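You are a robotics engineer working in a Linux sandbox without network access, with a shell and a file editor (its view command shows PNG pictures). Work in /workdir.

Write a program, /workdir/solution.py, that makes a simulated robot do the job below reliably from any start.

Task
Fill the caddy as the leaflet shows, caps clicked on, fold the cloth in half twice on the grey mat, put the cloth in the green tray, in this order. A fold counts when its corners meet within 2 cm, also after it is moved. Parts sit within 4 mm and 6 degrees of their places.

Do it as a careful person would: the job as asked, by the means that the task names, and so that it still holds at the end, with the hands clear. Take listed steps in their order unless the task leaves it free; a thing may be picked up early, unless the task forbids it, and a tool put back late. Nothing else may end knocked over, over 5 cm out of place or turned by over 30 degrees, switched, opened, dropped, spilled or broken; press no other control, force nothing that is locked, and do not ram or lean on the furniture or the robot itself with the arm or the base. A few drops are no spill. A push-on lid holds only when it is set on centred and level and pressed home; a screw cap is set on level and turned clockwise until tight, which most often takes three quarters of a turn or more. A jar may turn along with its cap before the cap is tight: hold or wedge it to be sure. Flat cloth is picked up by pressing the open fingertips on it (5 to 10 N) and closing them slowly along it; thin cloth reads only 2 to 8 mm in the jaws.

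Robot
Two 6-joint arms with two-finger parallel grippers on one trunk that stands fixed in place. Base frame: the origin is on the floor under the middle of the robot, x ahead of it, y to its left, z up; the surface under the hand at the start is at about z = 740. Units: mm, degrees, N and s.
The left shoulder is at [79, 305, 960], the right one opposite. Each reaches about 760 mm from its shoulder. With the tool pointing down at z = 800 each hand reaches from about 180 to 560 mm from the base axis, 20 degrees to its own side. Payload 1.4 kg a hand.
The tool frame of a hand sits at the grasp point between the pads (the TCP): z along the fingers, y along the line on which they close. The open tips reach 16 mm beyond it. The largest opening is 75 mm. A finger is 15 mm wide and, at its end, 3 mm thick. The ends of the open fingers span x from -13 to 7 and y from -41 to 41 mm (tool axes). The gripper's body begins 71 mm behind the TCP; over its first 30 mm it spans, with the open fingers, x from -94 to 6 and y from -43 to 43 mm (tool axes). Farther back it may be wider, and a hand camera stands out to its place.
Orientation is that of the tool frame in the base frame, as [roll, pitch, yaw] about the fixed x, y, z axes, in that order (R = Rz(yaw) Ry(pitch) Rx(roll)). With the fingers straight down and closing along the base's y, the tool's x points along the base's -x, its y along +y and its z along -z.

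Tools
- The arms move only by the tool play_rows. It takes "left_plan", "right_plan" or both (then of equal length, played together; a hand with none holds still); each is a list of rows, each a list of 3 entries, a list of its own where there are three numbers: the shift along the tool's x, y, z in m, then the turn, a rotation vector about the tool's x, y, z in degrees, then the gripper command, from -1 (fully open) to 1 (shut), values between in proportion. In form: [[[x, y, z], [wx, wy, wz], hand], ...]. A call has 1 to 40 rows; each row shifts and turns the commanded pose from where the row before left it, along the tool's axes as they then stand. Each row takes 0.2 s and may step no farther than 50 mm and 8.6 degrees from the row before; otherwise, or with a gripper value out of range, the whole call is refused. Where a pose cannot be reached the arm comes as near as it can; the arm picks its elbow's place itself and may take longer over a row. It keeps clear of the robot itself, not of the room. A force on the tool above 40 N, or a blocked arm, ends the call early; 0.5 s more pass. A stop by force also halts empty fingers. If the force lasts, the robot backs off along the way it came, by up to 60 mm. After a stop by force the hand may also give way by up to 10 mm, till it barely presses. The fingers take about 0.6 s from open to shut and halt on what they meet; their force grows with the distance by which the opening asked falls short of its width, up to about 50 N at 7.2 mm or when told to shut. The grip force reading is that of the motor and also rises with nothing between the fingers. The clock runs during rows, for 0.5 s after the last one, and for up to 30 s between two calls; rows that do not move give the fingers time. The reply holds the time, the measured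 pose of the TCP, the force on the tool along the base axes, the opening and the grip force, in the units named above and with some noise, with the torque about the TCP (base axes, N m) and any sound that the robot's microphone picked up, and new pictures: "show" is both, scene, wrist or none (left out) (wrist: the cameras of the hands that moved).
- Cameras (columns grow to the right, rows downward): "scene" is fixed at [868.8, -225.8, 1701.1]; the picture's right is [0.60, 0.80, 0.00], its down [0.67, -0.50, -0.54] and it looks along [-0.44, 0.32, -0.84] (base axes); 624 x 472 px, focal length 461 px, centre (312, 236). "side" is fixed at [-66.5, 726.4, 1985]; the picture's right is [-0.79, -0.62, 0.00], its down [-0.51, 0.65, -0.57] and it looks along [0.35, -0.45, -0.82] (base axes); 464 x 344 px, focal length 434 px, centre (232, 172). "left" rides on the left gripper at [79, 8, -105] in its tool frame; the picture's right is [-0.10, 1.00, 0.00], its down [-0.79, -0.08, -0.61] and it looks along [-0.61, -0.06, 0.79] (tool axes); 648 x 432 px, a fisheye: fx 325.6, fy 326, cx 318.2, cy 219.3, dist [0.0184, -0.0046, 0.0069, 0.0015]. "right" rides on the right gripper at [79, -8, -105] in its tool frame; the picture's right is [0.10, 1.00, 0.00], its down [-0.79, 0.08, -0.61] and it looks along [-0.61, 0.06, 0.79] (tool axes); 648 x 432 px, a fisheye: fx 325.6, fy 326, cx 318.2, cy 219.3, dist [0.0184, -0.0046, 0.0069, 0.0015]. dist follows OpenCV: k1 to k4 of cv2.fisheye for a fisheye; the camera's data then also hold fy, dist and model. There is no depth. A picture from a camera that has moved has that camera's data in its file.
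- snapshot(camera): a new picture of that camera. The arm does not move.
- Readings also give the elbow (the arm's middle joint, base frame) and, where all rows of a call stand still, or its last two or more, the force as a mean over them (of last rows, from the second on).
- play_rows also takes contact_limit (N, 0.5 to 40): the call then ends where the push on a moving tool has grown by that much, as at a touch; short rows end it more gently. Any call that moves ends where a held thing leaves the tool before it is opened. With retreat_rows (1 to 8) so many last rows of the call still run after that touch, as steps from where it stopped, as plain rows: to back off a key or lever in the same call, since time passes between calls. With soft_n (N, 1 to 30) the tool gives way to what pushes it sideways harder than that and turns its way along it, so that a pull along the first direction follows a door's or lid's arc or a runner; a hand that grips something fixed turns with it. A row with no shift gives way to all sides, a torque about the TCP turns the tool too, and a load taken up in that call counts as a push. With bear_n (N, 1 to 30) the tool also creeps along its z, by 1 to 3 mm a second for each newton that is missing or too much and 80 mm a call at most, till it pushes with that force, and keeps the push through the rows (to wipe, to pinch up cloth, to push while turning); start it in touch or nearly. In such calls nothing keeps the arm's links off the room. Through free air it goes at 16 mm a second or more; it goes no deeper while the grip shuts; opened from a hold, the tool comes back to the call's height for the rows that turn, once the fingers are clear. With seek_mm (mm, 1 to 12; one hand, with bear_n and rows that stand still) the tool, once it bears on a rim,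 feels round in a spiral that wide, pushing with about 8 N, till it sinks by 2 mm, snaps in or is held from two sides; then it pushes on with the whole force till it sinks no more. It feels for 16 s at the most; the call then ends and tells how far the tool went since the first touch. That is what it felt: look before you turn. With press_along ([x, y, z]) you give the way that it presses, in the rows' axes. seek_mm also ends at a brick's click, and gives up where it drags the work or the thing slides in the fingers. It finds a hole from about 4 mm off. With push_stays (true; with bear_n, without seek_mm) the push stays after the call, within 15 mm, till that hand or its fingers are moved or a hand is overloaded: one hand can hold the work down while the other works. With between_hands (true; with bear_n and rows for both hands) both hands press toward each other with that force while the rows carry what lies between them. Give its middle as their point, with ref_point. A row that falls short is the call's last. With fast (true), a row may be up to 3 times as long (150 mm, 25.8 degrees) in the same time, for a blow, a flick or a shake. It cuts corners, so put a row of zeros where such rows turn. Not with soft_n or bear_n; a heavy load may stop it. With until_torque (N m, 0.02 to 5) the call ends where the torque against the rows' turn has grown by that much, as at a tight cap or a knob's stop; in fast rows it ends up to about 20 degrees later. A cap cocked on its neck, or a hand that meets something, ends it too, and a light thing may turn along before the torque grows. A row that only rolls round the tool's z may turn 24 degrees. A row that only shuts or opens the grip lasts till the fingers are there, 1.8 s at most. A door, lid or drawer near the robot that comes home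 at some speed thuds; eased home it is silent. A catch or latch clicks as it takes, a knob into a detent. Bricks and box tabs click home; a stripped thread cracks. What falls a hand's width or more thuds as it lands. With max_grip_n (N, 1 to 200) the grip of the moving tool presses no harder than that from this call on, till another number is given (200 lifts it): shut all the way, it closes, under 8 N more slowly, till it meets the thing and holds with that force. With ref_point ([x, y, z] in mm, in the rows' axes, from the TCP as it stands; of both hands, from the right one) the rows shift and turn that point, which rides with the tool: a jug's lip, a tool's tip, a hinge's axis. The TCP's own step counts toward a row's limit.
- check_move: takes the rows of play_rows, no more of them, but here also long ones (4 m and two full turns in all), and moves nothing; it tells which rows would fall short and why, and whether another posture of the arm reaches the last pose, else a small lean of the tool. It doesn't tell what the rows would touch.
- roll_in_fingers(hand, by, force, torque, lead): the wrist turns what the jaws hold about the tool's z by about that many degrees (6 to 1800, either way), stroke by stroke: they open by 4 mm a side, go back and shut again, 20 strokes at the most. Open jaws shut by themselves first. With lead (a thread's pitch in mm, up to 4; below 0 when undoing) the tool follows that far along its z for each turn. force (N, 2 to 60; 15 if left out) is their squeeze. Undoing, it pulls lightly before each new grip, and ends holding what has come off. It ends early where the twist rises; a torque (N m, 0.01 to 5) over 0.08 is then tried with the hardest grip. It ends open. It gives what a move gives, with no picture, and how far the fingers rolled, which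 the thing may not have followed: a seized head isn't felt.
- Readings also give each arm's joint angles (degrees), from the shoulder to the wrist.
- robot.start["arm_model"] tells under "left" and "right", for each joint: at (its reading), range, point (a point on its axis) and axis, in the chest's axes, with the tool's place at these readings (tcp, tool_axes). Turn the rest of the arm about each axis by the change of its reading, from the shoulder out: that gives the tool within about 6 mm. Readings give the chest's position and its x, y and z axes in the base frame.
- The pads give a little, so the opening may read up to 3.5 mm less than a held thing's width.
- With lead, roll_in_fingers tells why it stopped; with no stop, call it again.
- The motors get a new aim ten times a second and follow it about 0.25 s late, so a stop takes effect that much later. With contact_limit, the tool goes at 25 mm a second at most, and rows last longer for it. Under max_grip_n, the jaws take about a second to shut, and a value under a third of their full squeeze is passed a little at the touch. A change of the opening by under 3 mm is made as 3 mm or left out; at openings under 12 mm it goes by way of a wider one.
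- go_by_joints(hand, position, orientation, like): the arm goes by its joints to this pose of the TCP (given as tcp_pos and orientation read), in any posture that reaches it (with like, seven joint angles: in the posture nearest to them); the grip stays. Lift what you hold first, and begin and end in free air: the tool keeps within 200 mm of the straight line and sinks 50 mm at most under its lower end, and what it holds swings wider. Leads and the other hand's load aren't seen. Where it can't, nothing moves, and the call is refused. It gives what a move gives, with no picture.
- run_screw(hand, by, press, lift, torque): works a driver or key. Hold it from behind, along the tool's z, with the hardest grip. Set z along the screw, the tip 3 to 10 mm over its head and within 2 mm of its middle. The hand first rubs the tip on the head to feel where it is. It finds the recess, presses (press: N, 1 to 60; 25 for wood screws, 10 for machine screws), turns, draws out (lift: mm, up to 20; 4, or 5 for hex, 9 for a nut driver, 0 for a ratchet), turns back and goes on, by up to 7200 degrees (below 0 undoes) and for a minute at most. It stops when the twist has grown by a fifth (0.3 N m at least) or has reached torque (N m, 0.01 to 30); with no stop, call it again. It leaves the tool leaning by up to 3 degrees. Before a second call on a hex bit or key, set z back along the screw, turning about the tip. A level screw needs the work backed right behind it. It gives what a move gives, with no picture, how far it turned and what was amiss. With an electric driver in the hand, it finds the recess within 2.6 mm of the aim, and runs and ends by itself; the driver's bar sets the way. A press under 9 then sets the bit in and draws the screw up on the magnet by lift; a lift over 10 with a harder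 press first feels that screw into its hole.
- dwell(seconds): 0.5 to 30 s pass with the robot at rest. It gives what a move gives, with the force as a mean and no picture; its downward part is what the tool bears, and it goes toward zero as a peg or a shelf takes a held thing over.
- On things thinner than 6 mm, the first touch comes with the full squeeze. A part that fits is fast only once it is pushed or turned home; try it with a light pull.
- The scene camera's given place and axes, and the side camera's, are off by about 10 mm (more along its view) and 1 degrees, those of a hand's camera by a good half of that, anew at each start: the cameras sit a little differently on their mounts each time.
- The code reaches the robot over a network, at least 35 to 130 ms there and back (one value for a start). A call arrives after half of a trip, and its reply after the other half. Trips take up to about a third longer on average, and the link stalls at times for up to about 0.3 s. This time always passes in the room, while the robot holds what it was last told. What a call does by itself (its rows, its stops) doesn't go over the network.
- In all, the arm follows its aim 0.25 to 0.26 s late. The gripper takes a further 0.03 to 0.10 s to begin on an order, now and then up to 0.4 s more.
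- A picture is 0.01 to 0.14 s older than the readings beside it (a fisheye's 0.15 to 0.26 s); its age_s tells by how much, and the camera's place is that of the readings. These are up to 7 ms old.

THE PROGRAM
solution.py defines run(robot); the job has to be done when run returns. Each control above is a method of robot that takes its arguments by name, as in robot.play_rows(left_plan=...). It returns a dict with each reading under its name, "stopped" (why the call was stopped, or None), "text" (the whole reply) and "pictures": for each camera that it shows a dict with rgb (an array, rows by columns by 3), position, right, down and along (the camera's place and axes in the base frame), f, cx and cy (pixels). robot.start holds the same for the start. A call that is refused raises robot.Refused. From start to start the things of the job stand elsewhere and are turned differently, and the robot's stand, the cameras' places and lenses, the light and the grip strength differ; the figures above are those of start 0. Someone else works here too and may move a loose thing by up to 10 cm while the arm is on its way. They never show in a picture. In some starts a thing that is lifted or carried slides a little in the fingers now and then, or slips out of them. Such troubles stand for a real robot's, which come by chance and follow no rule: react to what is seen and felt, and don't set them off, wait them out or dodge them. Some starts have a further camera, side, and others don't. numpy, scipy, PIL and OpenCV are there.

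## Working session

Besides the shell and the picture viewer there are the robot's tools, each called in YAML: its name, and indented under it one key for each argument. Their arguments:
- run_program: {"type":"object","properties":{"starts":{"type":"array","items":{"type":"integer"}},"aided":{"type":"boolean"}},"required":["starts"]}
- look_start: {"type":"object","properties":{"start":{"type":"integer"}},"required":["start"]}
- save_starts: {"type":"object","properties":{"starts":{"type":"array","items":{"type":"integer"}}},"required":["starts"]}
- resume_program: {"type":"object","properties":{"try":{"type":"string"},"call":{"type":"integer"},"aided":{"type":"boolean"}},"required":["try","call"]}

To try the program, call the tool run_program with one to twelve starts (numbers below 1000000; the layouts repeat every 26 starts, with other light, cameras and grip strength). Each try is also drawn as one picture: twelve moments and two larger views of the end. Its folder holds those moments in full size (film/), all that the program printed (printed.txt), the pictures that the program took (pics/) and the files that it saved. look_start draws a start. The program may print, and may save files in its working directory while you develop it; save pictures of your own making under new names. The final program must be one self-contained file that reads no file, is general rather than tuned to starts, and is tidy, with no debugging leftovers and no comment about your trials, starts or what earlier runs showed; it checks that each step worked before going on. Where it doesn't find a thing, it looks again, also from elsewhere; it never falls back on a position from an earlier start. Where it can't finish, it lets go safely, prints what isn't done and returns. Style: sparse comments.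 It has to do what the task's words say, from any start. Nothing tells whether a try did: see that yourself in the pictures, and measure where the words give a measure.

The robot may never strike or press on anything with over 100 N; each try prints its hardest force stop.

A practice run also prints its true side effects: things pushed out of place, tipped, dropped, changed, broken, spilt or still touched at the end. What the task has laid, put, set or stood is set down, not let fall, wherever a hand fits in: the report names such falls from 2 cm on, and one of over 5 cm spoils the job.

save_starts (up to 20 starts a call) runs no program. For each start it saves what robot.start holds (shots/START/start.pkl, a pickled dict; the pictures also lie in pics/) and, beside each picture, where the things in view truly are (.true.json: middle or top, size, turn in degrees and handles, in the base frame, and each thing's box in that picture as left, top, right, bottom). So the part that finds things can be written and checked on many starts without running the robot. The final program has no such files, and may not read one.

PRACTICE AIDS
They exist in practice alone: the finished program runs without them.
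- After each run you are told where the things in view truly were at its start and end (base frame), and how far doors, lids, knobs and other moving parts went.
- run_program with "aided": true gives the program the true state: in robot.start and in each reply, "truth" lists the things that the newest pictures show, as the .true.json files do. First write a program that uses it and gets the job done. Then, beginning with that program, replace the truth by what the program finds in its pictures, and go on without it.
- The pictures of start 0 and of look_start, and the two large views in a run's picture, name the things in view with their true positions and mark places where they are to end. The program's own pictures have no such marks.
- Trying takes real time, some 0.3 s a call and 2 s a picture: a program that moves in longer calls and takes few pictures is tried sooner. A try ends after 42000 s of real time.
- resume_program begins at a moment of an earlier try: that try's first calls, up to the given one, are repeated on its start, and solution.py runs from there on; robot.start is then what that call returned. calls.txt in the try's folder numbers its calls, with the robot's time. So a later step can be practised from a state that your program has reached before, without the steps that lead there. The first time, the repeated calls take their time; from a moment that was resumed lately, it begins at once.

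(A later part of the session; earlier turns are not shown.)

View /workdir/tmp/a.png

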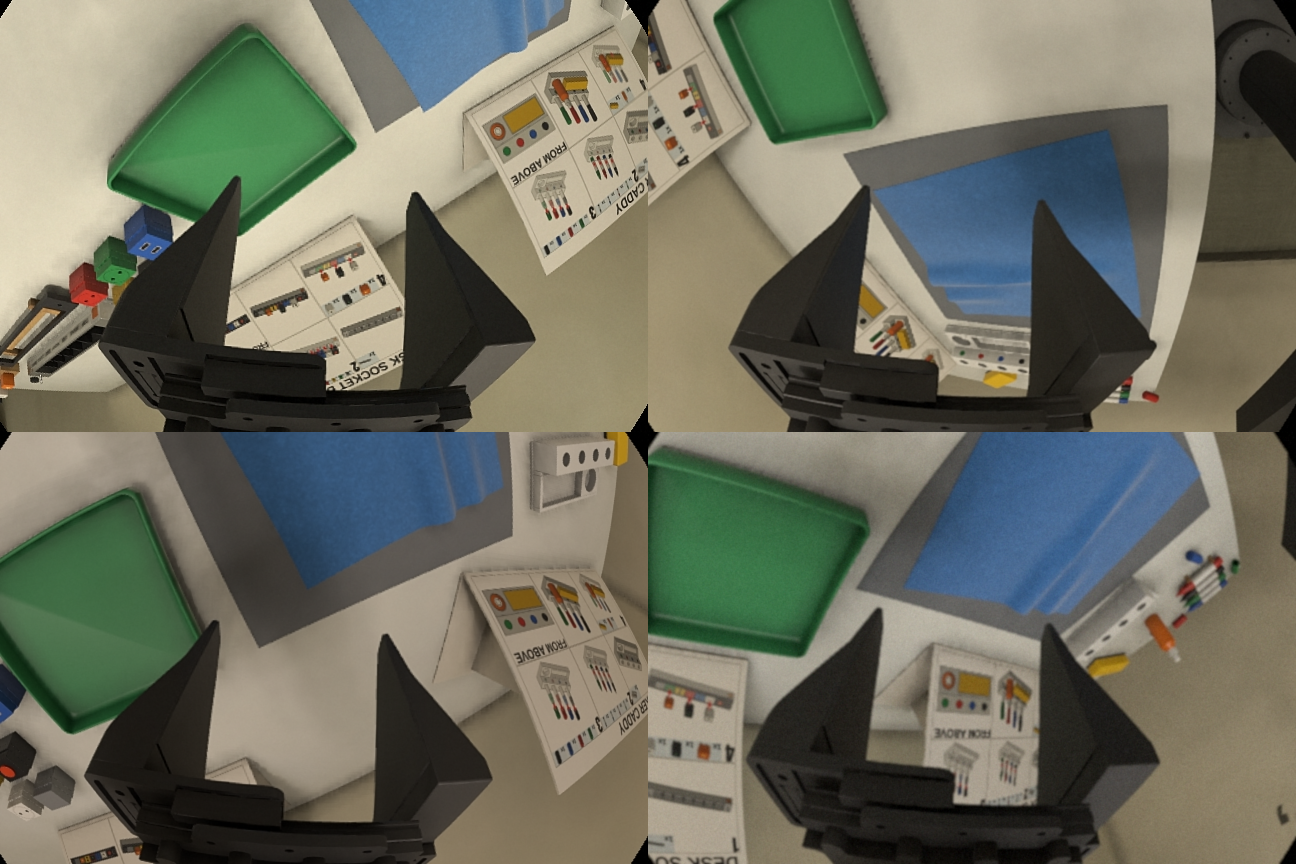

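```bash
cd /workdir && python3 - <<'E'
s=open('src/f_things.py').read()
s=s.replace('''

class Thing:''','''TRAY = Shape(brick(101, 101, 30), [box(97, 102, -102, 102, 0, 30).at(flat(0, 0, 0, yaw)) for yaw in (0, 90, 180, 270)])


class Thing:''')
s=s.replace('''    off = lambda x, y: np.hypot(wrap(x + 22''','''    if thing.shape is TRAY:
        return [flat(x, y, TABLE, yaw) for x, y, yaw in best([(evidence(TABLE + 18), 190, blob(-101, 101, 101, 14))], np.arange(-45, 45, 5))]
    off = lambda x, y: np.hypot(wrap(x + 22''')
s+='''

def boards(points, chance):
    """Solids for the leaning leaflets, from the points that were measured on them."""
    found = []
    while len(points) >= 8:
        triples = points[chance.integers(len(points), size=(1500, 3))]
        normals = unit(np.cross(triples[:, 1] - triples[:, 0], triples[:, 2] - triples[:, 0]))
        on = (np.abs(np.sum((points - triples[:, :1]) * normals[:, None], -1)) < 3) & (np.abs(np.abs(normals[:, 2:]) - .5) < .3)
        on &= norm(points - triples[:, :1]) < 480
        on = on[on.sum(1).argmax()]
        if on.sum() < 8:
            break
        middle = points[on].mean(0)
        normal = np.linalg.svd(points[on] - middle)[2][2]
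        normal *= np.sign(normal[2])
        level = unit(np.cross(UP, normal))
        face = Pose(middle, np.c_[level, np.cross(normal, level), normal])
        across, foot = (points[on] - middle) @ level, (TABLE - middle[2]) / face.R[2, 1]
        spare = max((440 - np.ptp(across)) / 2, 20)
        found.append(box(across.min() - spare, across.max() + spare, foot, foot + 340, -120, 2).at(face))
        points = points[found[-1].distance(points) > 15]
    return found


def cloth_outline(views, grid, z):
    """Points round the cloth as seen from above, if it lies at that height."""
    blue = np.uint8(cv2.GaussianBlur(np.float32(consensus(tint(grid.layers(views, z), 'cloth'))), (3, 3), 0) > .5)
    blue = cv2.morphologyEx(blue, cv2.MORPH_OPEN, np.ones((3, 3), np.uint8))
    contour = max(cv2.findContours(blue, cv2.RETR_EXTERNAL, cv2.CHAIN_APPROX_NONE)[0], key=cv2.contourArea, default=None)
    if contour is None or cv2.contourArea(contour) * grid.step ** 2 < 5000:
        raise Stuck('the cloth was not found')
    return grid.corner + grid.step * contour[:, 0, ::-1]


def area(polygon):
    x, y = polygon[..., 0], polygon[..., 1]
    return np.sum(x * np.roll(y, -1, -1) - y * np.roll(x, -1, -1), -1) / 2


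def corners_of(outline):
    """The four points of an outline that enclose the most, anticlockwise."""
    hull = cv2.approxPolyDP(cv2.convexHull(np.float32(outline)), 1., True)[:, 0]
    fours = hull[list(combinations(range(len(hull)), 4))]
    return np.float64(fours[area(fours).argmax()])
'''
open('src/f_things.py','w').write(s)
E
cat >> src/h_survey.py <<'E'

    def on_mat(self, x, y, z=0.):
        return self.mat.carry(np.array([[x, y, z]], float))[0]

    def locate(self, thing, views):
        """Searches the views for a thing; tells whether it was found."""
        x, y, _ = self.mat.p
        grid = Map(x - 300, x + 400, y - 560, y + 60, 4) if thing.shape is TRAY else Map(x - 290, x + 310, y - 150, y + 590, 2)
        best = None, .55
        for guess in guesses(thing, views, grid):
            near = sorted((view for view in views if view.sees(guess.p[None])[0]), key=lambda view: norm(view.pose.p - guess.p))
            best = max(best, fit(thing.shape, guess, near[:6], [10, 10, 3, 1, 1, 10]), key=lambda found: found[1])
        thing.pose, thing.score = best
        return thing.pose is not None

    def furnish(self):
        self.mat = self.mat * flat(0, 0, 0, -90 * round(bearing(self.mat.R[:, 0]) / 90))
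        self.caddy, self.tray = Thing('caddy', CADDY), Thing('tray', TRAY, 'green')
        self.bottle, self.eraser = Thing('bottle', BOTTLE, 'orange'), Thing('eraser', ERASER, 'yellow')
        self.markers = [Thing(ink + ' marker', MARKER, ink) for ink in INKS]
        self.caps = [Thing(ink + ' cap', CAP, ink) for ink in INKS]
        self.things = [self.caddy, self.tray, self.bottle, self.eraser] + self.markers + self.caps
        points = np.array(self.landmarks)
        points = points[(points[:, 2] > TABLE + 20) & (self.mat.inv().carry(points)[:, 0] > MAT_HALF)]
        self.fixtures = [box(-2000, 2000, -2000, 2000, 0, TABLE), box(-2000, 2000, 760, 2000, -800, 1300).at(self.mat)] + boards(points, self.chance)
        for thing in self.things:
            self.locate(thing, self.views[self.right if thing is self.tray else self.left])
E
python3 build.py && cat > t13.py <<'E'
from off import *
NAME={'caddy':'marker caddy','eraser':'board eraser','bottle':'board spray bottle'}
MID={id(CADDY):23,id(ERASER):15.5,id(BOTTLE):58,id(MARKER):64,id(CAP):20,id(TRAY):4}
ims=[]
for s in (1,18,6,3):
    b=bench(f'011_start{s}');t0=time.time();b.furnish();T=camlib.truth(s);W=to_world(b.mat,T);print(s,time.time()-t0)
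    out=[]
    for th in b.things:
        t=T[NAME.get(th.name,th.name.replace(' cap',' marker cap'))]
        if th.pose is None: out.append(th.name+' LOST');continue
        c=(W.inv()*th.pose).carry(np.array([[0,0,MID[id(th.shape)]]]))[0]
        out.append('%s %s %.2f'%(th.name,(c-(t.get('centre') or t['top'])).round().astype(int),th.score))
    print(' | '.join(out))
    V=sum(b.views.values(),[]);m=b.mat.p
    o=cloth_outline(V,Map(m[0]-300,m[0]+300,m[1]-300,m[1]+300,1.5),MAT+1.5);C=corners_of(o)
    C=W.inv().carry(np.c_[C,[743]*4]);print([ (C[norm(C-c).argmin()]-c)[:2].round().tolist() for c in np.array(T['cloth']['corners'])])
    v=b.views[b.right][5];im=v.rgb[...,::-1].copy()
    for S in b.fixtures[2:]:
        for u in v.pixels(S.pose.carry(along(rectangle(-S.half[0],S.half[0],-S.half[1],S.half[1],S.half[2]),6))): cv2.circle(im,tuple(u.astype(int)),1,(255,0,255),-1)
        print('  board',S.half,S.pose.R[:,2],(W.inv()*S.pose).carry(np.array([[0,-S.half[1],S.half[2]]])))
    ims.append(im)
    dump(b.__dict__,f'tmp/fur_{s}.pkl')
mont(ims,2,'tmp/a.png',.8)
E
python3 t13.py
```

```text
1 9.812025308609009
caddy [0 1 0] 0.87 | tray [0 1 1] 0.85 | bottle [-1  0  1] 0.97 | eraser [-1  1  1] 0.93 | black marker [0 1 0] 0.87 | blue marker [0 1 0] 0.85 | red marker [0 0 0] 0.87 | green marker [0 1 0] 0.82 | black cap [0 1 0] 0.99 | blue cap [-1  1  0] 1.00 | red cap [0 0 0] 0.91 | green cap [0 0 0] 0.94
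[[-1.0, -2.0], [1.0, -2.0], [1.0, 0.0], [-9.0, 3.0]]
  board [224.61 170.    61.  ] [-0.87 -0.04  0.5 ] [[845.55 -90.91 741.  ]]
  board [220. 170.  61.] [-0.87 -0.06  0.5 ] [[ 930.04 -721.64  740.99]]
18 9.747864723205566
caddy [0 0 0] 0.95 | tray [1 0 0] 0.86 | bottle [0 0 1] 0.93 | eraser [0 1 1] 0.99 | black marker [0 1 1] 0.83 | blue marker [0 1 1] 0.81 | red marker [0 0 1] 0.81 | green marker [0 1 1] 0.77 | black cap [-1  1  1] 0.98 | blue cap [-1  1  1] 0.99 | red cap [-2  2  0] 1.00 | green cap [-1  1  0] 0.97
[[0.0, -2.0], [0.0, 0.0], [2.0, 0.0], [0.0, 2.0]]
  board [220. 170.  61.] [-0.86 -0.08  0.5 ] [[845.86 205.29 741.  ]]
  board [220. 170.  61.] [-0.87  0.01  0.5 ] [[ 930.04 -453.44  740.99]]
6 9.91123366355896
caddy [0 1 0] 0.95 | tray [ 2 -1  1] 0.86 | bottle [0 1 0] 0.90 | eraser [ 0  1 -1] 0.92 | black marker [0 1 0] 0.88 | blue marker [0 1 0] 0.82 | red marker [0 0 0] 0.85 | green marker [0 1 0] 0.76 | black cap [-1  1  0] 0.97 | blue cap [0 0 0] 0.94 | red cap [0 0 0] 0.98 | green cap [-1  1  0] 0.95
[[-1.0, -0.0], [2.0, -2.0], [0.0, 1.0], [0.0, 2.0]]
  board [230.59 170.    61.  ] [-0.82  0.28  0.5 ] [[706.41 278.91 741.  ]]
  board [220. 170.  61.] [-0.87  0.    0.5 ] [[ 781.31 -441.81  740.99]]
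3 9.717868089675903
caddy [0 1 0] 0.90 | tray [1 0 0] 0.81 | bottle [0 1 1] 0.98 | eraser [0 1 1] 0.96 | black marker [0 1 0] 0.87 | blue marker [0 1 0] 0.81 | red marker [0 0 0] 0.86 | green marker [0 1 0] 0.82 | black cap [0 1 0] 0.91 | blue cap [0 1 0] 0.97 | red cap [0 1 0] 0.97 | green cap [-1  0  0] 0.97
[[0.0, -2.0], [2.0, -1.0], [1.0, 2.0], [0.0, 2.0]]
  board [225.14 170.    61.  ] [-0.86  0.06  0.5 ] [[741.01 166.22 741.  ]]
  board [220. 170.  61.] [-0.87  0.    0.5 ] [[ 830.85 -453.9   741.  ]]
```

View /workdir/tmp/a.png

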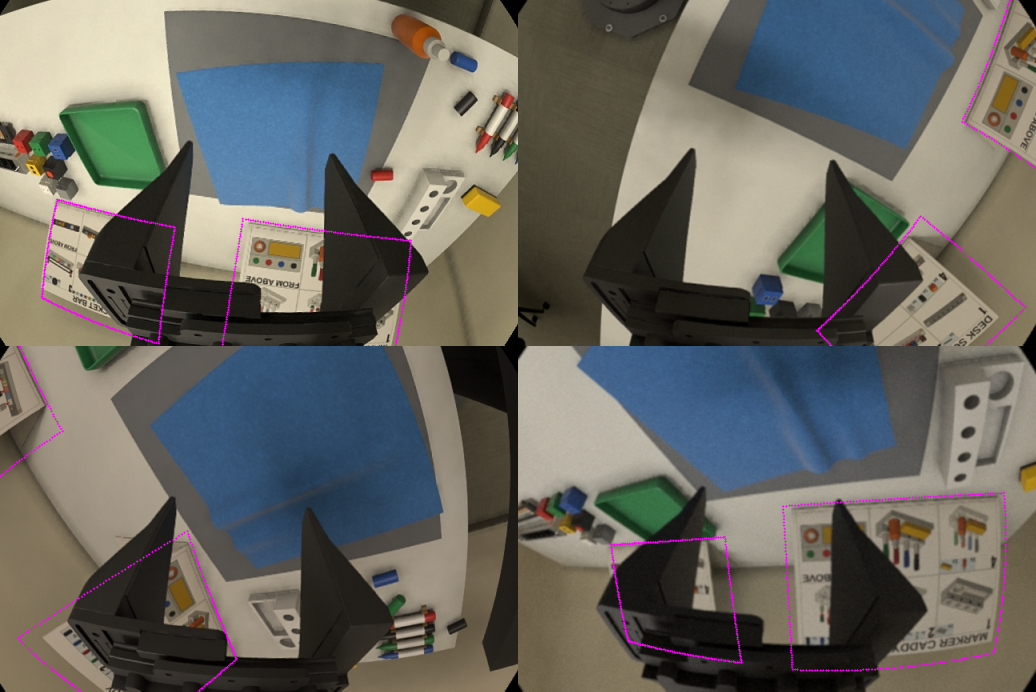

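```bash
cd /workdir && python3 - <<'E'
s=open('src/g_motion.py').read()
s=s.replace('''    def look(self, arm):''','''    def bearing_on(self, arm, force, point):
        """Motor orders with which a point of the tool pushes with a force on what it touches."""
        give = np.degrees(force @ arm.levers(point)) / STIFFNESS
        arm.lead = np.sign(give)
        return arm.q + give + STICTION * np.tanh(give / .3)

    def look(self, arm):''')
open('src/g_motion.py','w').write(s)
E
cat > dev/cl.py <<'E'
class Lab(Survey):
    def shot(self, tag, cams=('scene',)):
        for c in cams:
            r = self.robot.snapshot(camera=c); cv2.imwrite('s_%03d_%s_%s.png' % (self.robot.n, tag, c), r['pictures'][c]['rgb'][..., ::-1])
        t = self.robot.truth.get('cloth')
        if t: log(tag, 'corners', self.W.carry(np.array(t['own_corners'])).round().astype(int).tolist(), t.get('top_z'), t.get('lies_open'))
    def setup(self):
        self.furnish(); self.robot.snapshot(camera='scene'); T = self.robot.truth; m = T['grey mat']['top']
        self.W = self.mat * flat(m[0], m[1], MAT).inv()
    def corners(self):
        return self.W.carry(np.array(self.robot.truth['cloth']['own_corners']))
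    def tipped(self, spot, R):
        tip = np.array([[7., 0, 16], [-5.5, 0, 16]]); low = tip[(tip @ R.T)[:, 2].argmin()]
        return Pose(spot - R @ low, R), low
    def pinch(self, spots, width=40, force=7, rows=8):
        tips = {}
        for arm, (spot, R) in spots.items():
            T, tips[arm] = self.tipped(spot, R)
            self.travel(arm, arm.joints(T.shifted(25 * UP))); self.grip([arm], width)
            self.glide(arm, T.shifted(6 * UP)); self.settle(arm, spot + 5 * UP, tips[arm], 1.2)
            self.nudge(arm, -6 * UP, tips[arm], free=False)
            log(arm.side, 'tip', (arm.tool() * Pose(tips[arm])).p, spot)
        r = self.play({arm: np.linspace(arm.order, self.bearing_on(arm, -force * UP, tips[arm]), 4)[1:] for arm in spots})
        for arm in spots: log(arm.side, 'pressed', (arm.tool() * Pose(tips[arm])).p, arm.force)
        r = self.play({arm: [arm.order] * (rows + 2) for arm in spots}, np.r_[np.linspace(jaw(width), 1, rows + 1)[1:], 1, 1], show='wrist')
        for arm in spots: log(arm.side, 'shut', arm.opening, (arm.tool() * Pose(tips[arm])).p, arm.force)
        self.play({arm: np.linspace(arm.order, arm.q, 4)[1:] for arm in spots})
        for arm in spots: arm.lead[:] = 0
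        return tips
    def carry(self, poses):
        paths = {arm: arm.joints(P) for arm, P in poses.items()}
        log('slack', [slack(p).min() for p in paths.values()])
        self.follow(paths)
E
cat > dev/cl1.py <<'E'
def run(robot):
    robot = Rec(robot); b = restore(Lab, robot)
    try:
        b.setup(); C = b.corners(); b.shot('start')
        NL, NR, FR, FL = C; ins = lambda c, a, s: c + unit(a - c) * 12 + unit(s - c) * 26
        flatz = lambda p, z=743: np.r_[p[:2], z]
        src = {b.left: flatz(ins(FL, NL, FR)), b.right: flatz(ins(FR, NR, FL))}
        dst = {b.left: flatz(ins(NL, FL, NR)), b.right: flatz(ins(NR, FR, NL))}
        az = bearing(FL + FR - NL - NR); spots = {}
        for arm in b.arms:
            for pitch in range(0, 70, 5):
                if slack(arm.joints(b.tipped(src[arm] + 30 * UP, aim(az, pitch))[0])) > 6: break
            spots[arm] = src[arm], aim(az, pitch); log(arm.side, az, pitch)
        tips = b.pinch(spots); b.shot('pinched')
        t = np.linspace(0, 1, 25)[1:]
        P = {}
        for arm in b.arms:
            p = src[arm] + np.outer(t, dst[arm] - src[arm]) + np.outer(110 * np.sin(np.pi * t) ** .8 + 12 * t, UP)
            R = spots[arm][1]; P[arm] = Pose(p - R @ tips[arm], R)[...]
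        for k in range(0, 24, 6):
            b.carry({arm: p[k:k + 6] for arm, p in P.items()}); b.shot('arc%d' % k); b.play({a: [a.order] for a in b.arms}, show='wrist')
        b.grip(b.arms, 40); b.shot('open')
        b.carry({arm: Pose(arm.tool().p + np.outer([15, 30, 50, 75], UP), arm.tool().R)[...] for arm in b.arms}); b.play({a: [a.order] for a in b.arms}, show='wrist')
        b.park(b.left); b.park(b.right); b.shot('end'); checkpoint(b, 'fold1')
    except Exception: print(traceback.format_exc())
E
python3 build.py cl cl1; tail -3 runs/011_start3/calls.txt | cut -c1-200; ls runs/011_start3 | head -20
```

```text
75 138.1 s play_rows
76 138.9 s play_rows
77 149.5 s play_rows
calls.txt
ck_77_cal_149.5.pkl
film
film.png
log.pkl
out.txt
pics
printed.txt
solution.py
text.txt
```

resume_program:
  try: "011_start3"
  call: 77
  aided: true

```text
start 3: the program ran to its end; ended at 219 s after 37 calls; force stops 0; side effects: none; picture: runs/012_start3/film.png
truly, at the start (base frame, mm): marker caddy middle [557.0, 248.0, 763.0], turned -171.0 degrees; black marker middle [373.0, 397.0, 755.0], turned -90.0 degrees; blue marker middle [373.0, 485.0, 755.0], turned -90.0 degrees; red marker middle [373.0, 355.0, 755.0], turned -90.0 degrees; green marker middle [373.0, 441.0, 755.0], turned -90.0 degrees; board eraser middle [669.0, 444.0, 755.0], turned 115.0 degrees; board spray bottle middle [512.0, 400.0, 798.0], turned -144.0 degrees; black marker cap middle [531.0, 483.0, 750.0], turned 92.0 degrees; blue marker cap middle [363.0, 272.0, 750.0], turned -70.0 degrees; red marker cap middle [464.0, 522.0, 750.0], turned -166.0 degrees; green marker cap middle [273.0, 469.0, 750.0], turned 80.0 degrees; cloth middle [473.0, -29.0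, 744.0], its own corners [[293.0, 92.0, 743.0], [351.0, -208.0, 743.0], [652.0, -145.0, 743.0], [598.0, 139.0, 743.0]], 99% lying open; grey mat top [484.0, -5.0, 742.0], turned -90.0 degrees; tray top [680.0, -327.0, 744.0], turned -90.0 degrees
truly, at the end (base frame, mm): marker caddy middle [557.0, 248.0, 763.0], turned -171.0 degrees; black marker middle [373.0, 397.0, 755.0], turned -90.0 degrees; blue marker middle [373.0, 485.0, 755.0], turned -90.0 degrees; red marker middle [373.0, 355.0, 755.0], turned -90.0 degrees; green marker middle [373.0, 441.0, 755.0], turned -90.0 degrees; board eraser middle [669.0, 444.0, 755.0], turned 115.0 degrees; board spray bottle middle [512.0, 400.0, 798.0], turned -144.0 degrees; black marker cap middle [531.0, 483.0, 750.0], turned 92.0 degrees; blue marker cap middle [363.0, 272.0, 750.0], turned -70.0 degrees; red marker cap middle [464.0, 522.0, 750.0], turned -166.0 degrees; green marker cap middle [273.0, 469.0, 750.0], turned 80.0 degrees; cloth middle [376.0, -49.0, 748.0], its own corners [[309.0, 98.0, 743.0], [363.0, -206.0, 743.0], [326.0, -190.0, 767.0], [334.0, 49.0, 746.0]], 47% lying open; grey mat top [484.0, -5.0, 742.0], turned -90.0 degrees; tray top [680.0, -327.0, 744.0], turned -90.0 degrees
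```

```bash
cd /workdir && cat > show.py <<'E'
import sys,glob,cv2
from mont import mont
# show.py out cols scale crop(x0,y0,x1,y1|-) patterns...
cols,scale,crop=int(sys.argv[1]),float(sys.argv[2]),sys.argv[3]
F=sum([sorted(glob.glob(p)) for p in sys.argv[4:]],[]);ims=[cv2.imread(f) for f in F]
if crop!='-': x0,y0,x1,y1=map(int,crop.split(','));ims=[i[y0:y1,x0:x1].copy() for i in ims]
mont(ims,cols,'tmp/a.png',scale,[f.split('/')[-1][:-4] for f in F])
E
cat runs/012_start3/out.txt; ls runs/012_start3/pics | grep png | tr '\n' ' '; python3 show.py 3 0.68 - 'runs/012_start3/pics/*_right.png' 'runs/012_start3/s_*end*.png' 'runs/012_start3/s_*arc6*.png'
```

```text
restored /workdir/runs/011_start3/ck_77_cal_149.5.pkl 0.26747522315334094
start corners [[265, 101, 743], [323, -199, 743], [624, -136, 743], [570, 148, 743]] 758.0 0.99
left 10.288205232082335 25
right 10.288205232082335 30
left tip [564.3 120.6 743.6] [563.  120.6 743. ]
right tip [ 607.7 -111.9  743.1] [ 607.4 -112.9  743. ]
left pressed [562.9 121.2 742. ] [-2.6  2.   6.1]
right pressed [ 606.4 -112.   741.1] [7.2 2.3 6.9]
left shut 6.4 [563.9 118.8 744.4] [ 0.6 -0.7  8.1]
right shut 8.4 [ 605.6 -111.8  740.8] [-0.7 -0.1  7.2]
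pinched corners [[281, 107, 743], [334, -197, 743], [616, -104, 743], [563, 119, 743]] 764.0 0.93
slack [np.float64(26.625237765641273), np.float64(32.25235265623972)]
arc0 corners [[281, 107, 743], [334, -197, 743], [545, -114, 824], [495, 107, 817]] 844.0 0.73
slack [np.float64(42.930039301186945), np.float64(58.784295083511694)]
arc6 corners [[281, 107, 743], [334, -197, 743], [476, -125, 857], [423, 96, 848]] 876.0 0.52
slack [np.float64(45.43393402613109), np.float64(54.88831211088636)]
arc12 corners [[281, 107, 743], [334, -197, 743], [407, -139, 834], [353, 84, 827]] 855.0 0.44
slack [np.float64(51.444768861778144), np.float64(31.251777480327917)]
arc18 corners [[281, 107, 743], [335, -197, 743], [335, -157, 749], [286, 68, 750]] 780.0 0.39
open corners [[281, 107, 743], [335, -197, 743], [341, -172, 755], [281, 67, 745]] 772.0 0.42
slack [np.float64(51.96734471719664), np.float64(31.410971693751804)]
end corners [[281, 107, 743], [335, -197, 743], [298, -181, 767], [306, 58, 746]] 773.0 0.47
checkpoint 114 fold1
099_scene.png 100_scene.png 116_left.png 116_right.png 119_scene.png 121_scene.png 122_left.png 122_right.png 124_scene.png 125_left.png 125_right.png 127_scene.png 128_left.png 128_right.png 130_scene.png 131_left.png 131_right.png 133_scene.png 135_left.png 135_right.png 138_scene.png 
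```

View /workdir/tmp/a.png

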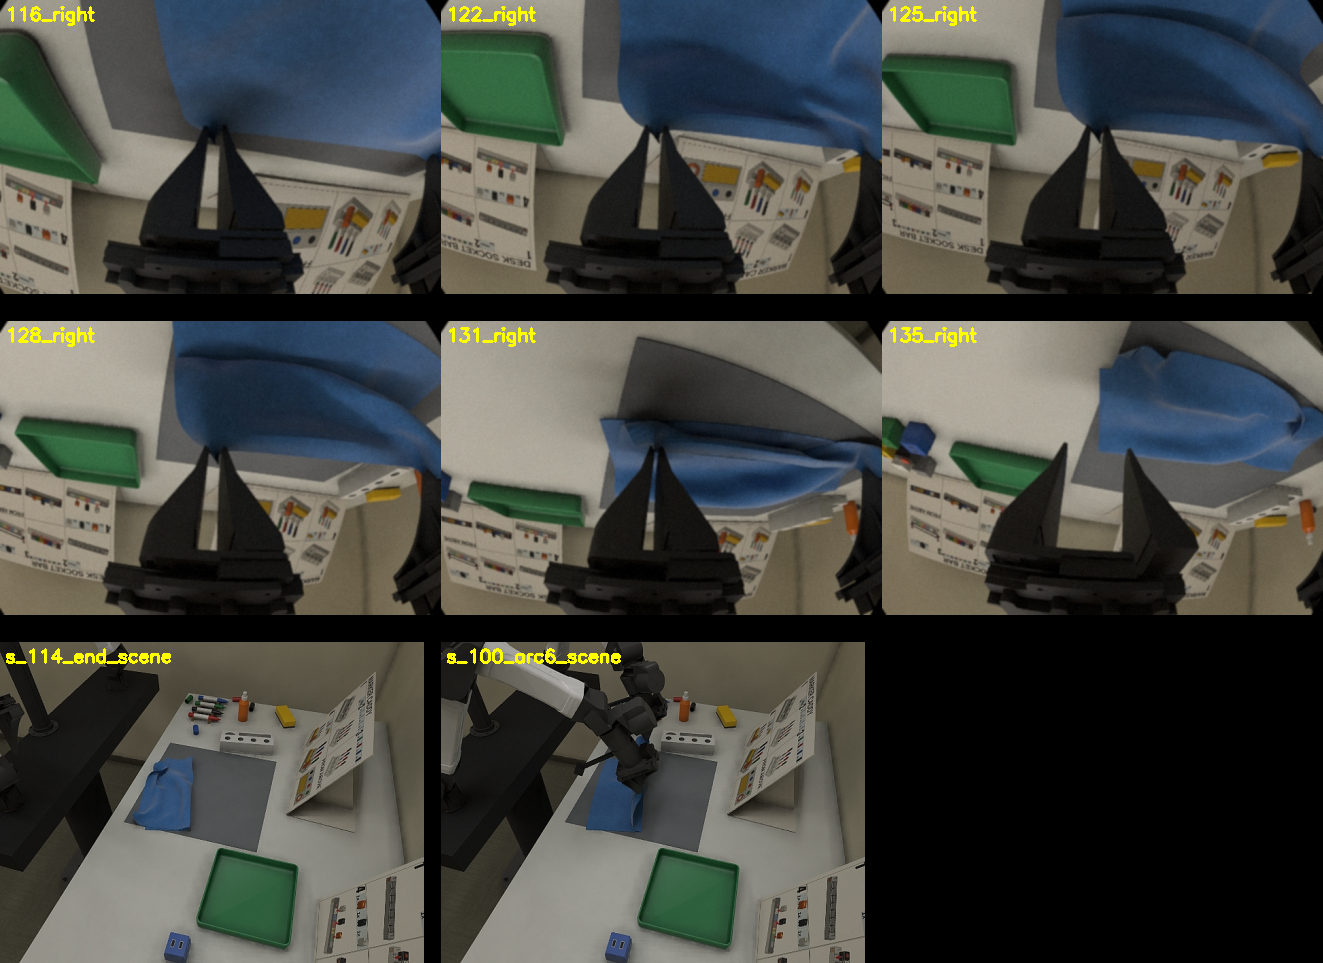

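```bash
cd /workdir && python3 show.py 4 1.7 210,100,410,260 'runs/012_start3/pics/116_*.png' 'runs/012_start3/pics/125_*.png' 'runs/012_start3/pics/131_*.png' 'runs/012_start3/pics/135_*.png'
```

```text
(no output)
```

View /workdir/tmp/a.png

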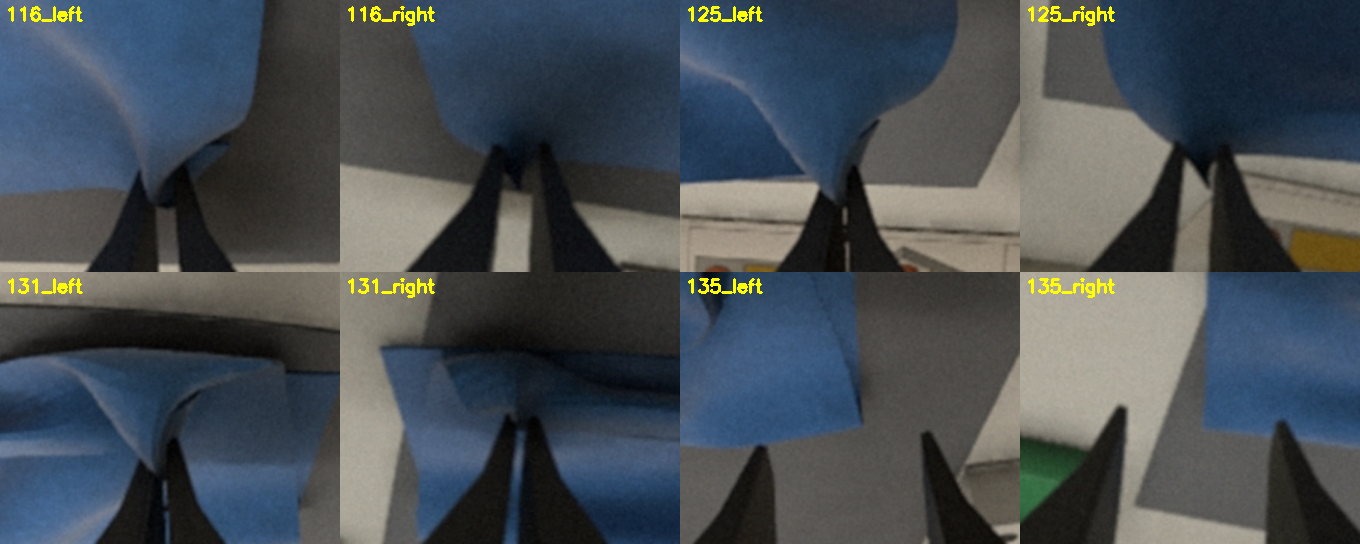

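```bash
cd /workdir && cat > dev/cl2.py <<'E'
def run(robot):
    robot = Rec(robot); b = restore(Lab, robot)
    try:
        b.setup()
        V = [(45, 8, 8, 40), (45, 14, 14, 30), (0, 12, 8, 20), (0, 5, 8, 40), (90, 8, 12, 20), (90, 8, 5, 40), (135, 10, 10, 40), (135, 16, 16, 50)]
        for phi, cu, cv, w in V:
            NL, NR, FR, FL = b.corners(); spots = {}; fr = {}
            for arm, c, a, s in ((b.left, NL, FL, NR), (b.right, NR, FR, NL)):
                u = unit((a - c) * [1, 1, 0]); v = np.cross(UP, u) * (-1 if arm is b.left else 1); fr[arm] = u, v
                p = np.r_[(c + u * cu + v * cv)[:2], 743]; d = np.cos(np.radians(phi)) * u + np.sin(np.radians(phi)) * v
                opts = [aim(bearing(d) + k) for k in (90, -90)]
                sc = [min(slack(arm.joints(Pose(p + 30 * UP, R))), gap(b.obstacles(arm)[1:], arm.balls(arm.joints(Pose(p + 16 * UP, R)), 50))) for R in opts]
                spots[arm] = p, opts[int(np.argmax(sc))]
            log('==', phi, cu, cv, w); C0 = b.corners()
            tips = b.pinch(spots, w); log('moved', (b.corners() - C0).round().astype(int).tolist())
            T0 = {arm: arm.tool() for arm in b.arms}
            b.carry({arm: Pose(T0[arm].p + np.outer([15, 30, 45, 60], UP + .4 * fr[arm][0]), T0[arm].R)[...] for arm in b.arms})
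            r = b.play({a: [a.order] for a in b.arms}, show='wrist')
            for arm, c in zip(b.arms, b.corners()):
                cv2.imwrite('v_%d_%d_%d_%s.png' % (phi, cu, w, arm.side[0]), r['pictures'][arm.side]['rgb'][..., ::-1])
                d = c - (arm.tool() * Pose([0, 0, 16])).p; log('  ', arm.side, 'corner-tip u,v,z', np.array([d @ fr[arm][0], d @ fr[arm][1], d[2]]), arm.opening)
            b.carry({arm: Pose(T0[arm].p + np.outer([45, 30, 15, 8], UP) + np.outer([15, 5, -3, -8], fr[arm][0]), T0[arm].R)[...] for arm in b.arms})
            b.grip(b.arms, 40)
            b.carry({arm: Pose(arm.tool().p + np.outer([15, 30, 45], UP), arm.tool().R)[...] for arm in b.arms}); b.play({a: [a.order] for a in b.arms}, show='wrist')
            log('after', (b.corners() - C0).round().astype(int).tolist())
    except Exception: print(traceback.format_exc())
E
python3 build.py cl cl2
```

```text
(no output)
```

resume_program:
  try: "011_start3"
  call: 77
  aided: true

```text
start 3: the program ran to its end; ended at 242 s after 48 calls; force stops 0; side effects: wb cloth is still touched; picture: runs/013_start3/film.png
truly, at the start (base frame, mm): marker caddy middle [557.0, 248.0, 763.0], turned -171.0 degrees; black marker middle [373.0, 397.0, 755.0], turned -90.0 degrees; blue marker middle [373.0, 485.0, 755.0], turned -90.0 degrees; red marker middle [373.0, 355.0, 755.0], turned -90.0 degrees; green marker middle [373.0, 441.0, 755.0], turned -90.0 degrees; board eraser middle [669.0, 444.0, 755.0], turned 115.0 degrees; board spray bottle middle [512.0, 400.0, 798.0], turned -144.0 degrees; black marker cap middle [531.0, 483.0, 750.0], turned 92.0 degrees; blue marker cap middle [363.0, 272.0, 750.0], turned -70.0 degrees; red marker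 cap middle [464.0, 522.0, 750.0], turned -166.0 degrees; green marker cap middle [273.0, 469.0, 750.0], turned 80.0 degrees; cloth middle [473.0, -29.0, 744.0], its own corners [[293.0, 92.0, 743.0], [351.0, -208.0, 743.0], [652.0, -145.0, 743.0], [598.0, 139.0, 743.0]], 99% lying open; grey mat top [484.0, -5.0, 742.0], turned -90.0 degrees; tray top [680.0, -327.0, 744.0], turned -90.0 degrees
truly, at the end (base frame, mm): marker caddy middle [557.0, 248.0, 763.0], turned -171.0 degrees; black marker middle [373.0, 397.0, 755.0], turned -90.0 degrees; blue marker middle [373.0, 485.0, 755.0], turned -90.0 degrees; red marker middle [373.0, 355.0, 755.0], turned -90.0 degrees; green marker middle [373.0, 441.0, 755.0], turned -90.0 degrees; board eraser middle [669.0, 444.0, 755.0], turned 115.0 degrees; board spray bottle middle [512.0, 400.0, 798.0], turned -144.0 degrees; black marker cap middle [531.0, 483.0, 750.0], turned 92.0 degrees; blue marker cap middle [363.0, 272.0, 750.0], turned -70.0 degrees; red marker cap middle [464.0, 522.0, 750.0], turned -166.0 degrees; green marker cap middle [273.0, 469.0, 750.0], turned 80.0 degrees; cloth middle [468.0, -37.0, 744.0], its own corners [[291.0, 72.0, 743.0], [346.0, -198.0, 743.0], [644.0, -156.0, 743.0], [589.0, 141.0, 743.0]], 96% lying open; grey mat top [484.0, -5.0, 742.0], turned -90.0 degrees; tray top [680.0, -327.0, 744.0], turned -90.0 degrees; green tray middle [680.0, -327.0, 755.0], turned -90.0 degrees; blue charging module middle [559.0, -490.0, 762.0], turned -87.0 degrees
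Traceback (most recent call last):
  File "solution.py", line 1227, in run
    tips = b.pinch(spots, w); log('moved', (b.corners() - C0).round().astype(int).tolist())
  File "solution.py", line 1201, in pinch
    r = self.play({arm: [arm.order] * (rows + 2) for arm in spots}, np.r_[np.linspace(jaw(width), 1, rows + 1)[1:], 1, 1], show='wrist')
  File "solution.py", line 945, in play
    raise Halted(reply['stopped'] or 'a pose was out of reach')
<run_path>.Halted: stopped in row 3 (left hand): the held thing left the tool; the commanded pose is now the measured one
```

```bash
cd /workdir && grep -v "tip \[\|pressed\|slack" runs/013_start3/out.txt | cut -c1-110; python3 show.py 6 1.15 220,90,410,250 'runs/013_start3/v_*.png'
```

```text
restored /workdir/runs/011_start3/ck_77_cal_149.5.pkl 0.26747522315334094
== 45 8 8 40
left shut 0.0 [282.8  91.8 742.7] [-0.  -0.3  6.5]
right shut 0.0 [ 332.4 -190.6  742.3] [0.1 0.3 6.5]
moved [[10, -9, 0], [1, 2, -2], [-1, 0, 0], [-5, 3, 0]]
   left corner-tip u,v,z [-42.8  -5.9 -61.1] 0.0
   right corner-tip u,v,z [-38.6   0.8 -60.7] 0.0
after [[4, -3, 0], [1, 2, 0], [-1, 0, 0], [-5, 3, 0]]
== 45 14 14 30
left shut 0.0 [288.8  83.1 742.9] [ 0.2 -0.3  7.7]
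right shut 1.4 [ 336.9 -177.8  742.8] [-1.   0.6  6.7]
moved [[3, -9, 0], [9, 11, 0], [-5, -5, 0], [-3, -1, 0]]
   left corner-tip u,v,z [-44.6  -6.5 -60.3] 0.0
   right corner-tip u,v,z [ -7.7 -13.8  -8.1] 1.4
after [[-5, -18, 0], [-5, 8, 0], [-7, -11, 0], [-4, -1, 0]]
== 0 12 8 20
```

View /workdir/tmp/a.png

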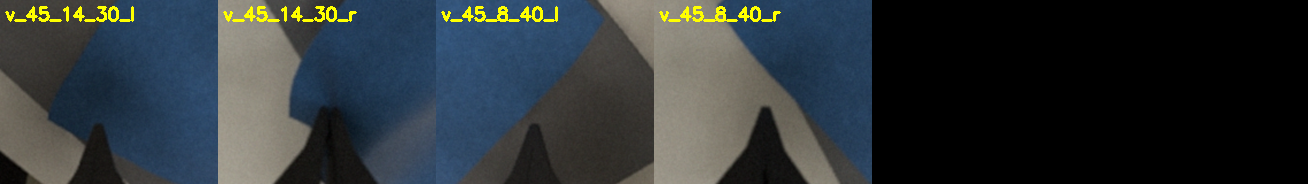

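```bash
cd /workdir && cat runs/013_start3/text.txt | tail -3 | cut -c1-400 && python3 - <<'E'
s=open('dev/cl.py').read()
old=s[s.index("        r = self.play({arm: [arm.order] * (rows + 2)"):s.index("        for arm in spots: log(arm.side, 'shut'")]
new='''        for k in range(5):
            try:
                g0 = jaw(max(a.opening for a in spots)); n = max(int(rows * (1 - g0) / (1 - jaw(width))), 1)
                r = self.play({arm: [arm.order if k == 0 else self.bearing_on(arm, -force * UP, tips[arm])] * (n + 2) for arm in spots}, np.r_[np.linspace(g0, 1, n + 1)[1:], 1, 1], show='wrist'); break
            except Halted as e: log('halt', e, [a.opening for a in spots])
'''
s=s.replace(old,new)
s=s.replace("        self.follow(paths)","        try: self.follow(paths)\n        except Halted as e: log('halt', e); self.follow({a: p[-1:] for a, p in paths.items()})")
open('dev/cl.py','w').write(s)
s=open('dev/cl2.py').read()
s=s.replace("V = [(45, 8, 8, 40), (45, 14, 14, 30), (0, 12, 8, 20), (0, 5, 8, 40), (90, 8, 12, 20), (90, 8, 5, 40), (135, 10, 10, 40), (135, 16, 16, 50)]","V = [(135, 16, 16, 40), (0, 18, 8, 30), (90, 8, 18, 30), (45, 18, 18, 40), (135, 22, 22, 50), (0, 23, 8, 40), (0, 13, 8, 20), (135, 12, 12, 28)]")
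open('dev/cl2.py','w').write(s)
E
python3 build.py cl cl2
```

```text
123 play_rows {'right_plan': 1} 238.3 None []
124 play_rows {'left_plan': 3, 'right_plan': 3} 239.5 None []
125 play_rows {'left_plan': 10, 'right_plan': 10, 'show': 'wrist'} 241.5 stopped in row 3 (left hand): the held thing left the tool; the commanded pose is now the measured one ['stopped in row 3 (left hand): the held thing left the tool; the commanded pose is now the measured one']
```

resume_program:
  try: "011_start3"
  call: 77
  aided: true

```text
start 3: the program ran to its end; ended at 297 s after 89 calls; force stops 0; side effects: wb cloth is still touched; picture: runs/014_start3/film.png
truly, at the start (base frame, mm): marker caddy middle [557.0, 248.0, 763.0], turned -171.0 degrees; black marker middle [373.0, 397.0, 755.0], turned -90.0 degrees; blue marker middle [373.0, 485.0, 755.0], turned -90.0 degrees; red marker middle [373.0, 355.0, 755.0], turned -90.0 degrees; green marker middle [373.0, 441.0, 755.0], turned -90.0 degrees; board eraser middle [669.0, 444.0, 755.0], turned 115.0 degrees; board spray bottle middle [512.0, 400.0, 798.0], turned -144.0 degrees; black marker cap middle [531.0, 483.0, 750.0], turned 92.0 degrees; blue marker cap middle [363.0, 272.0, 750.0], turned -70.0 degrees; red marker cap middle [464.0, 522.0, 750.0], turned -166.0 degrees; green marker cap middle [273.0, 469.0, 750.0], turned 80.0 degrees; cloth middle [473.0, -29.0, 744.0], its own corners [[293.0, 92.0, 743.0], [351.0, -208.0, 743.0], [652.0, -145.0, 743.0], [598.0, 139.0, 743.0]], 99% lying open; grey mat top [484.0, -5.0, 742.0], turned -90.0 degrees; tray top [680.0, -327.0, 744.0], turned -90.0 degrees
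truly, at the end (base frame, mm): marker caddy middle [557.0, 248.0, 763.0], turned -171.0 degrees; black marker middle [373.0, 397.0, 755.0], turned -90.0 degrees; blue marker middle [373.0, 485.0, 755.0], turned -90.0 degrees; red marker middle [373.0, 355.0, 755.0], turned -90.0 degrees; green marker middle [373.0, 441.0, 755.0], turned -90.0 degrees; board eraser middle [669.0, 444.0, 755.0], turned 115.0 degrees; board spray bottle middle [512.0, 400.0, 798.0], turned -144.0 degrees; black marker cap middle [531.0, 483.0, 750.0], turned 92.0 degrees; blue marker cap middle [363.0, 272.0, 750.0], turned -70.0 degrees; red marker cap middle [464.0, 522.0, 750.0], turned -166.0 degrees; green marker cap middle [273.0, 469.0, 750.0], turned 80.0 degrees; cloth middle [456.0, -21.0, 745.0], its own corners [[275.0, 66.0, 756.0], [347.0, -149.0, 743.0], [633.0, -145.0, 743.0], [556.0, 155.0, 743.0]], 86% lying open; grey mat top [484.0, -5.0, 742.0], turned -90.0 degrees; tray top [680.0, -327.0, 744.0], turned -90.0 degrees; green tray middle [680.0, -327.0, 755.0], turned -90.0 degrees; blue charging module middle [559.0, -490.0, 762.0], turned -87.0 degrees
Traceback (most recent call last):
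  File "solution.py", line 1232, in run
    tips = b.pinch(spots, w); log('moved', (b.corners() - C0).round().astype(int).tolist())
  File "solution.py", line 1196, in pinch
    self.glide(arm, T.shifted(6 * UP)); self.settle(arm, spot + 5 * UP, tips[arm], 1.2)
    ~~~~~~~~~~^^^^^^^^^^^^^^^^^^^^^^^^
  File "solution.py", line 959, in glide
    self.follow({arm: path}, free)
    ~~~~~~~~~~~^^^^^^^^^^^^^^^^^^^
  File "solution.py", line 950, in follow
    self.play({arm: arm.orders(path) for arm, path in paths.items()})
    ~~~~~~~~~^^^^^^^^^^^^^^^^^^^^^^^^^^^^^^^^^^^^^^^^^^^^^^^^^^^^^^^^
  File "solution.py", line 945, in play
    raise Halted(reply['stopped'] or 'a pose was out of reach')
<run_path>.Halted: a pose was out of reach
```

```bash
cd /workdir && d=$(ls -d runs/*_start3 | tail -1); grep -v "tip \[\|pressed\|slack" $d/out.txt | cut -c1-110 | sed 's/shut \([0-9.]*\) .*/shut \1/'; python3 show.py 6 1.15 220,90,410,250 "$d/v_*.png"
```

```text
restored /workdir/runs/011_start3/ck_77_cal_149.5.pkl 0.26747522315334094
== 135 16 16 40
halt stopped in row 3 (right hand): the held thing left the tool; the commanded pose is now the measured one [
halt stopped in row 4 (right hand): the held thing left the tool; the commanded pose is now the measured one [
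left shut 2.0
right shut 0.0
moved [[1, -3, 13], [-3, 3, 0], [-2, -2, 0], [-14, 12, 0]]
   left corner-tip u,v,z [-20.9 -20.5  11.5] 2.0
   right corner-tip u,v,z [-54.   -2.1 -57.7] 0.0
after [[-3, -7, 22], [-8, 16, 0], [-3, -2, 0], [-21, 14, 0]]
== 0 18 8 30
left shut 2.2
right shut 0.0
moved [[24, -2, 12], [3, 0, 0], [-2, 0, 0], [-5, 1, 0]]
   left corner-tip u,v,z [-2.3 -6.8 32.2] 2.2
   right corner-tip u,v,z [-48.3  -5.8 -61.2] 0.0
after [[-11, -17, -3], [-2, 10, 0], [-2, 2, 0], [-12, 0, 0]]
== 90 8 18 30
halt stopped in row 2 (right hand): the held thing left the tool; the commanded pose is now the measured one [
halt stopped in row 3 (left hand): the held thing left the tool; the commanded pose is now the measured one [4
left shut 2.5
right shut 0.0
moved [[9, -19, -2], [1, -4, 0], [-4, 3, 0], [-6, 1, 0]]
   left corner-tip u,v,z [-14.   -0.4  17.9] 2.5
   right corner-tip u,v,z [-46.2  -0.1 -57.8] 0.6
after [[-2, -5, -9], [-7, 16, 0], [-6, 3, 0], [-9, 2, 0]]
== 45 18 18 40
left shut 0.0
right shut 2.2
moved [[-4, 5, -3], [14, 13, 0], [-2, -1, 0], [0, 0, 0]]
   left corner-tip u,v,z [-43.6 -37.9 -51.8] 0.0
   right corner-tip u,v,z [ -9.2   1.7 -12.8] 2.2
after [[-4, 5, -2], [13, 17, 0], [-8, -3, 0], [0, 0, 0]]
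== 135 22 22 50
```

View /workdir/tmp/a.png

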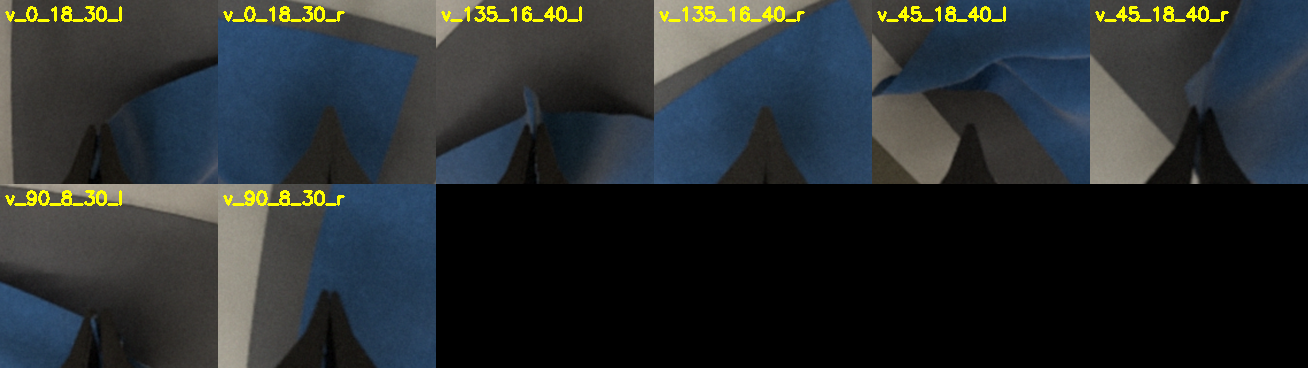

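```bash
cd /workdir
cat > dev/cl3.py <<'E'
def run(robot):
    robot = Rec(robot); b = restore(Lab, robot)
    try:
        b.setup()
        arm = b.right; tip = np.array([1., 0, 16])
        for F in (1, 3, 8):
            NL, NR, FR, FL = C0 = b.corners(); u = unit((FR - NR) * [1, 1, 0]); v = np.cross(UP, u)
            p = np.r_[(NR + 25 * u + 25 * v)[:2], 743]; R = aim(0); T = Pose(p - R @ tip, R)
            b.travel(arm, arm.joints(T.shifted(25 * UP))); b.grip([arm], 0); b.glide(arm, T.shifted(5 * UP)); b.settle(arm, p + 4 * UP, tip); b.nudge(arm, -4 * UP, tip, free=False)
            b.play({arm: np.linspace(arm.order, b.bearing_on(arm, -F * UP, tip), 4)[1:]}); p0 = (arm.tool() * Pose(tip)).p
            d = -unit(u + v) * 18; dq = np.r_[np.linalg.solve(arm.levers(tip)[:, :3], d), 0, 0, 0]
            b.play({arm: arm.order + np.outer(np.linspace(0, 1, 7)[1:], dq)}, show='wrist'); p1 = (arm.tool() * Pose(tip)).p
            log('drag', F, p0, p1 - p0, (b.corners() - C0).round().astype(int).tolist())
            b.play({arm: [arm.q]}); b.glide(arm, arm.tool().shifted(30 * UP))
        V = [(0, 25, 10, 45, 10, 8), (0, 18, 10, 30, 10, 16), (0, 12, 10, 60, 10, 10), (0, 18, 10, 30, 4, 8), (0, 18, 10, 30, 16, 8), (90, 10, 18, 30, 10, 16), (45, 20, 20, 40, 10, 12)]
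        for phi, cu, cv, w, F, rows in V:
            NL, NR, FR, FL = b.corners(); spots = {}; fr = {}
            for arm, c, a, s in ((b.left, NL, FL, NR), (b.right, NR, FR, NL)):
                u = unit((a - c) * [1, 1, 0]); v = np.cross(UP, u) * (-1 if arm is b.left else 1); fr[arm] = u, v
                p = np.r_[(c + u * cu + v * cv)[:2], 743]; d = np.cos(np.radians(phi)) * u + np.sin(np.radians(phi)) * v
                opts = [aim(bearing(d) + k) for k in (90, -90)]
                sc = [min(slack(arm.joints(Pose(p + 30 * UP, R))), gap(b.obstacles(arm)[1:], arm.balls(arm.joints(Pose(p + 16 * UP, R)), 50))) for R in opts]
                spots[arm] = p, opts[int(np.argmax(sc))]
            log('==', phi, cu, cv, w, F, rows); C0 = b.corners()
            tips = b.pinch(spots, w, F, rows); log('moved', (b.corners() - C0).round().astype(int).tolist()[:2])
            T0 = {arm: arm.tool() for arm in b.arms}
            b.carry({arm: Pose(T0[arm].p + np.outer([15, 30, 45, 60], UP + .4 * fr[arm][0]), T0[arm].R)[...] for arm in b.arms})
            r = b.play({a: [a.order] for a in b.arms}, show='wrist')
            for arm, c in zip(b.arms, b.corners()):
                cv2.imwrite('v_%03d_%s.png' % (robot.n, arm.side[0]), r['pictures'][arm.side]['rgb'][..., ::-1])
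                d = c - (arm.tool() * Pose([0, 0, 16])).p; log('  ', arm.side, 'corner-tip u,v,z', np.array([d @ fr[arm][0], d @ fr[arm][1], d[2]]), arm.opening, 'tilt %.1f' % np.degrees(T0[arm].R[2, 1]))
            b.carry({arm: Pose(T0[arm].p + np.outer([45, 30, 15, 8], UP) + np.outer([15, 10, 8, 8], fr[arm][0]), T0[arm].R)[...] for arm in b.arms})
            b.grip(b.arms, 50)
            b.carry({arm: Pose(arm.tool().p + np.outer([15, 30, 45], UP), arm.tool().R)[...] for arm in b.arms}); b.play({a: [a.order] for a in b.arms}, show='wrist')
            log('after', (b.corners() - C0).round().astype(int).tolist()[:2])
    except Exception: print(traceback.format_exc()[-400:])
E
python3 build.py cl cl3
```

```text
(no output)
```

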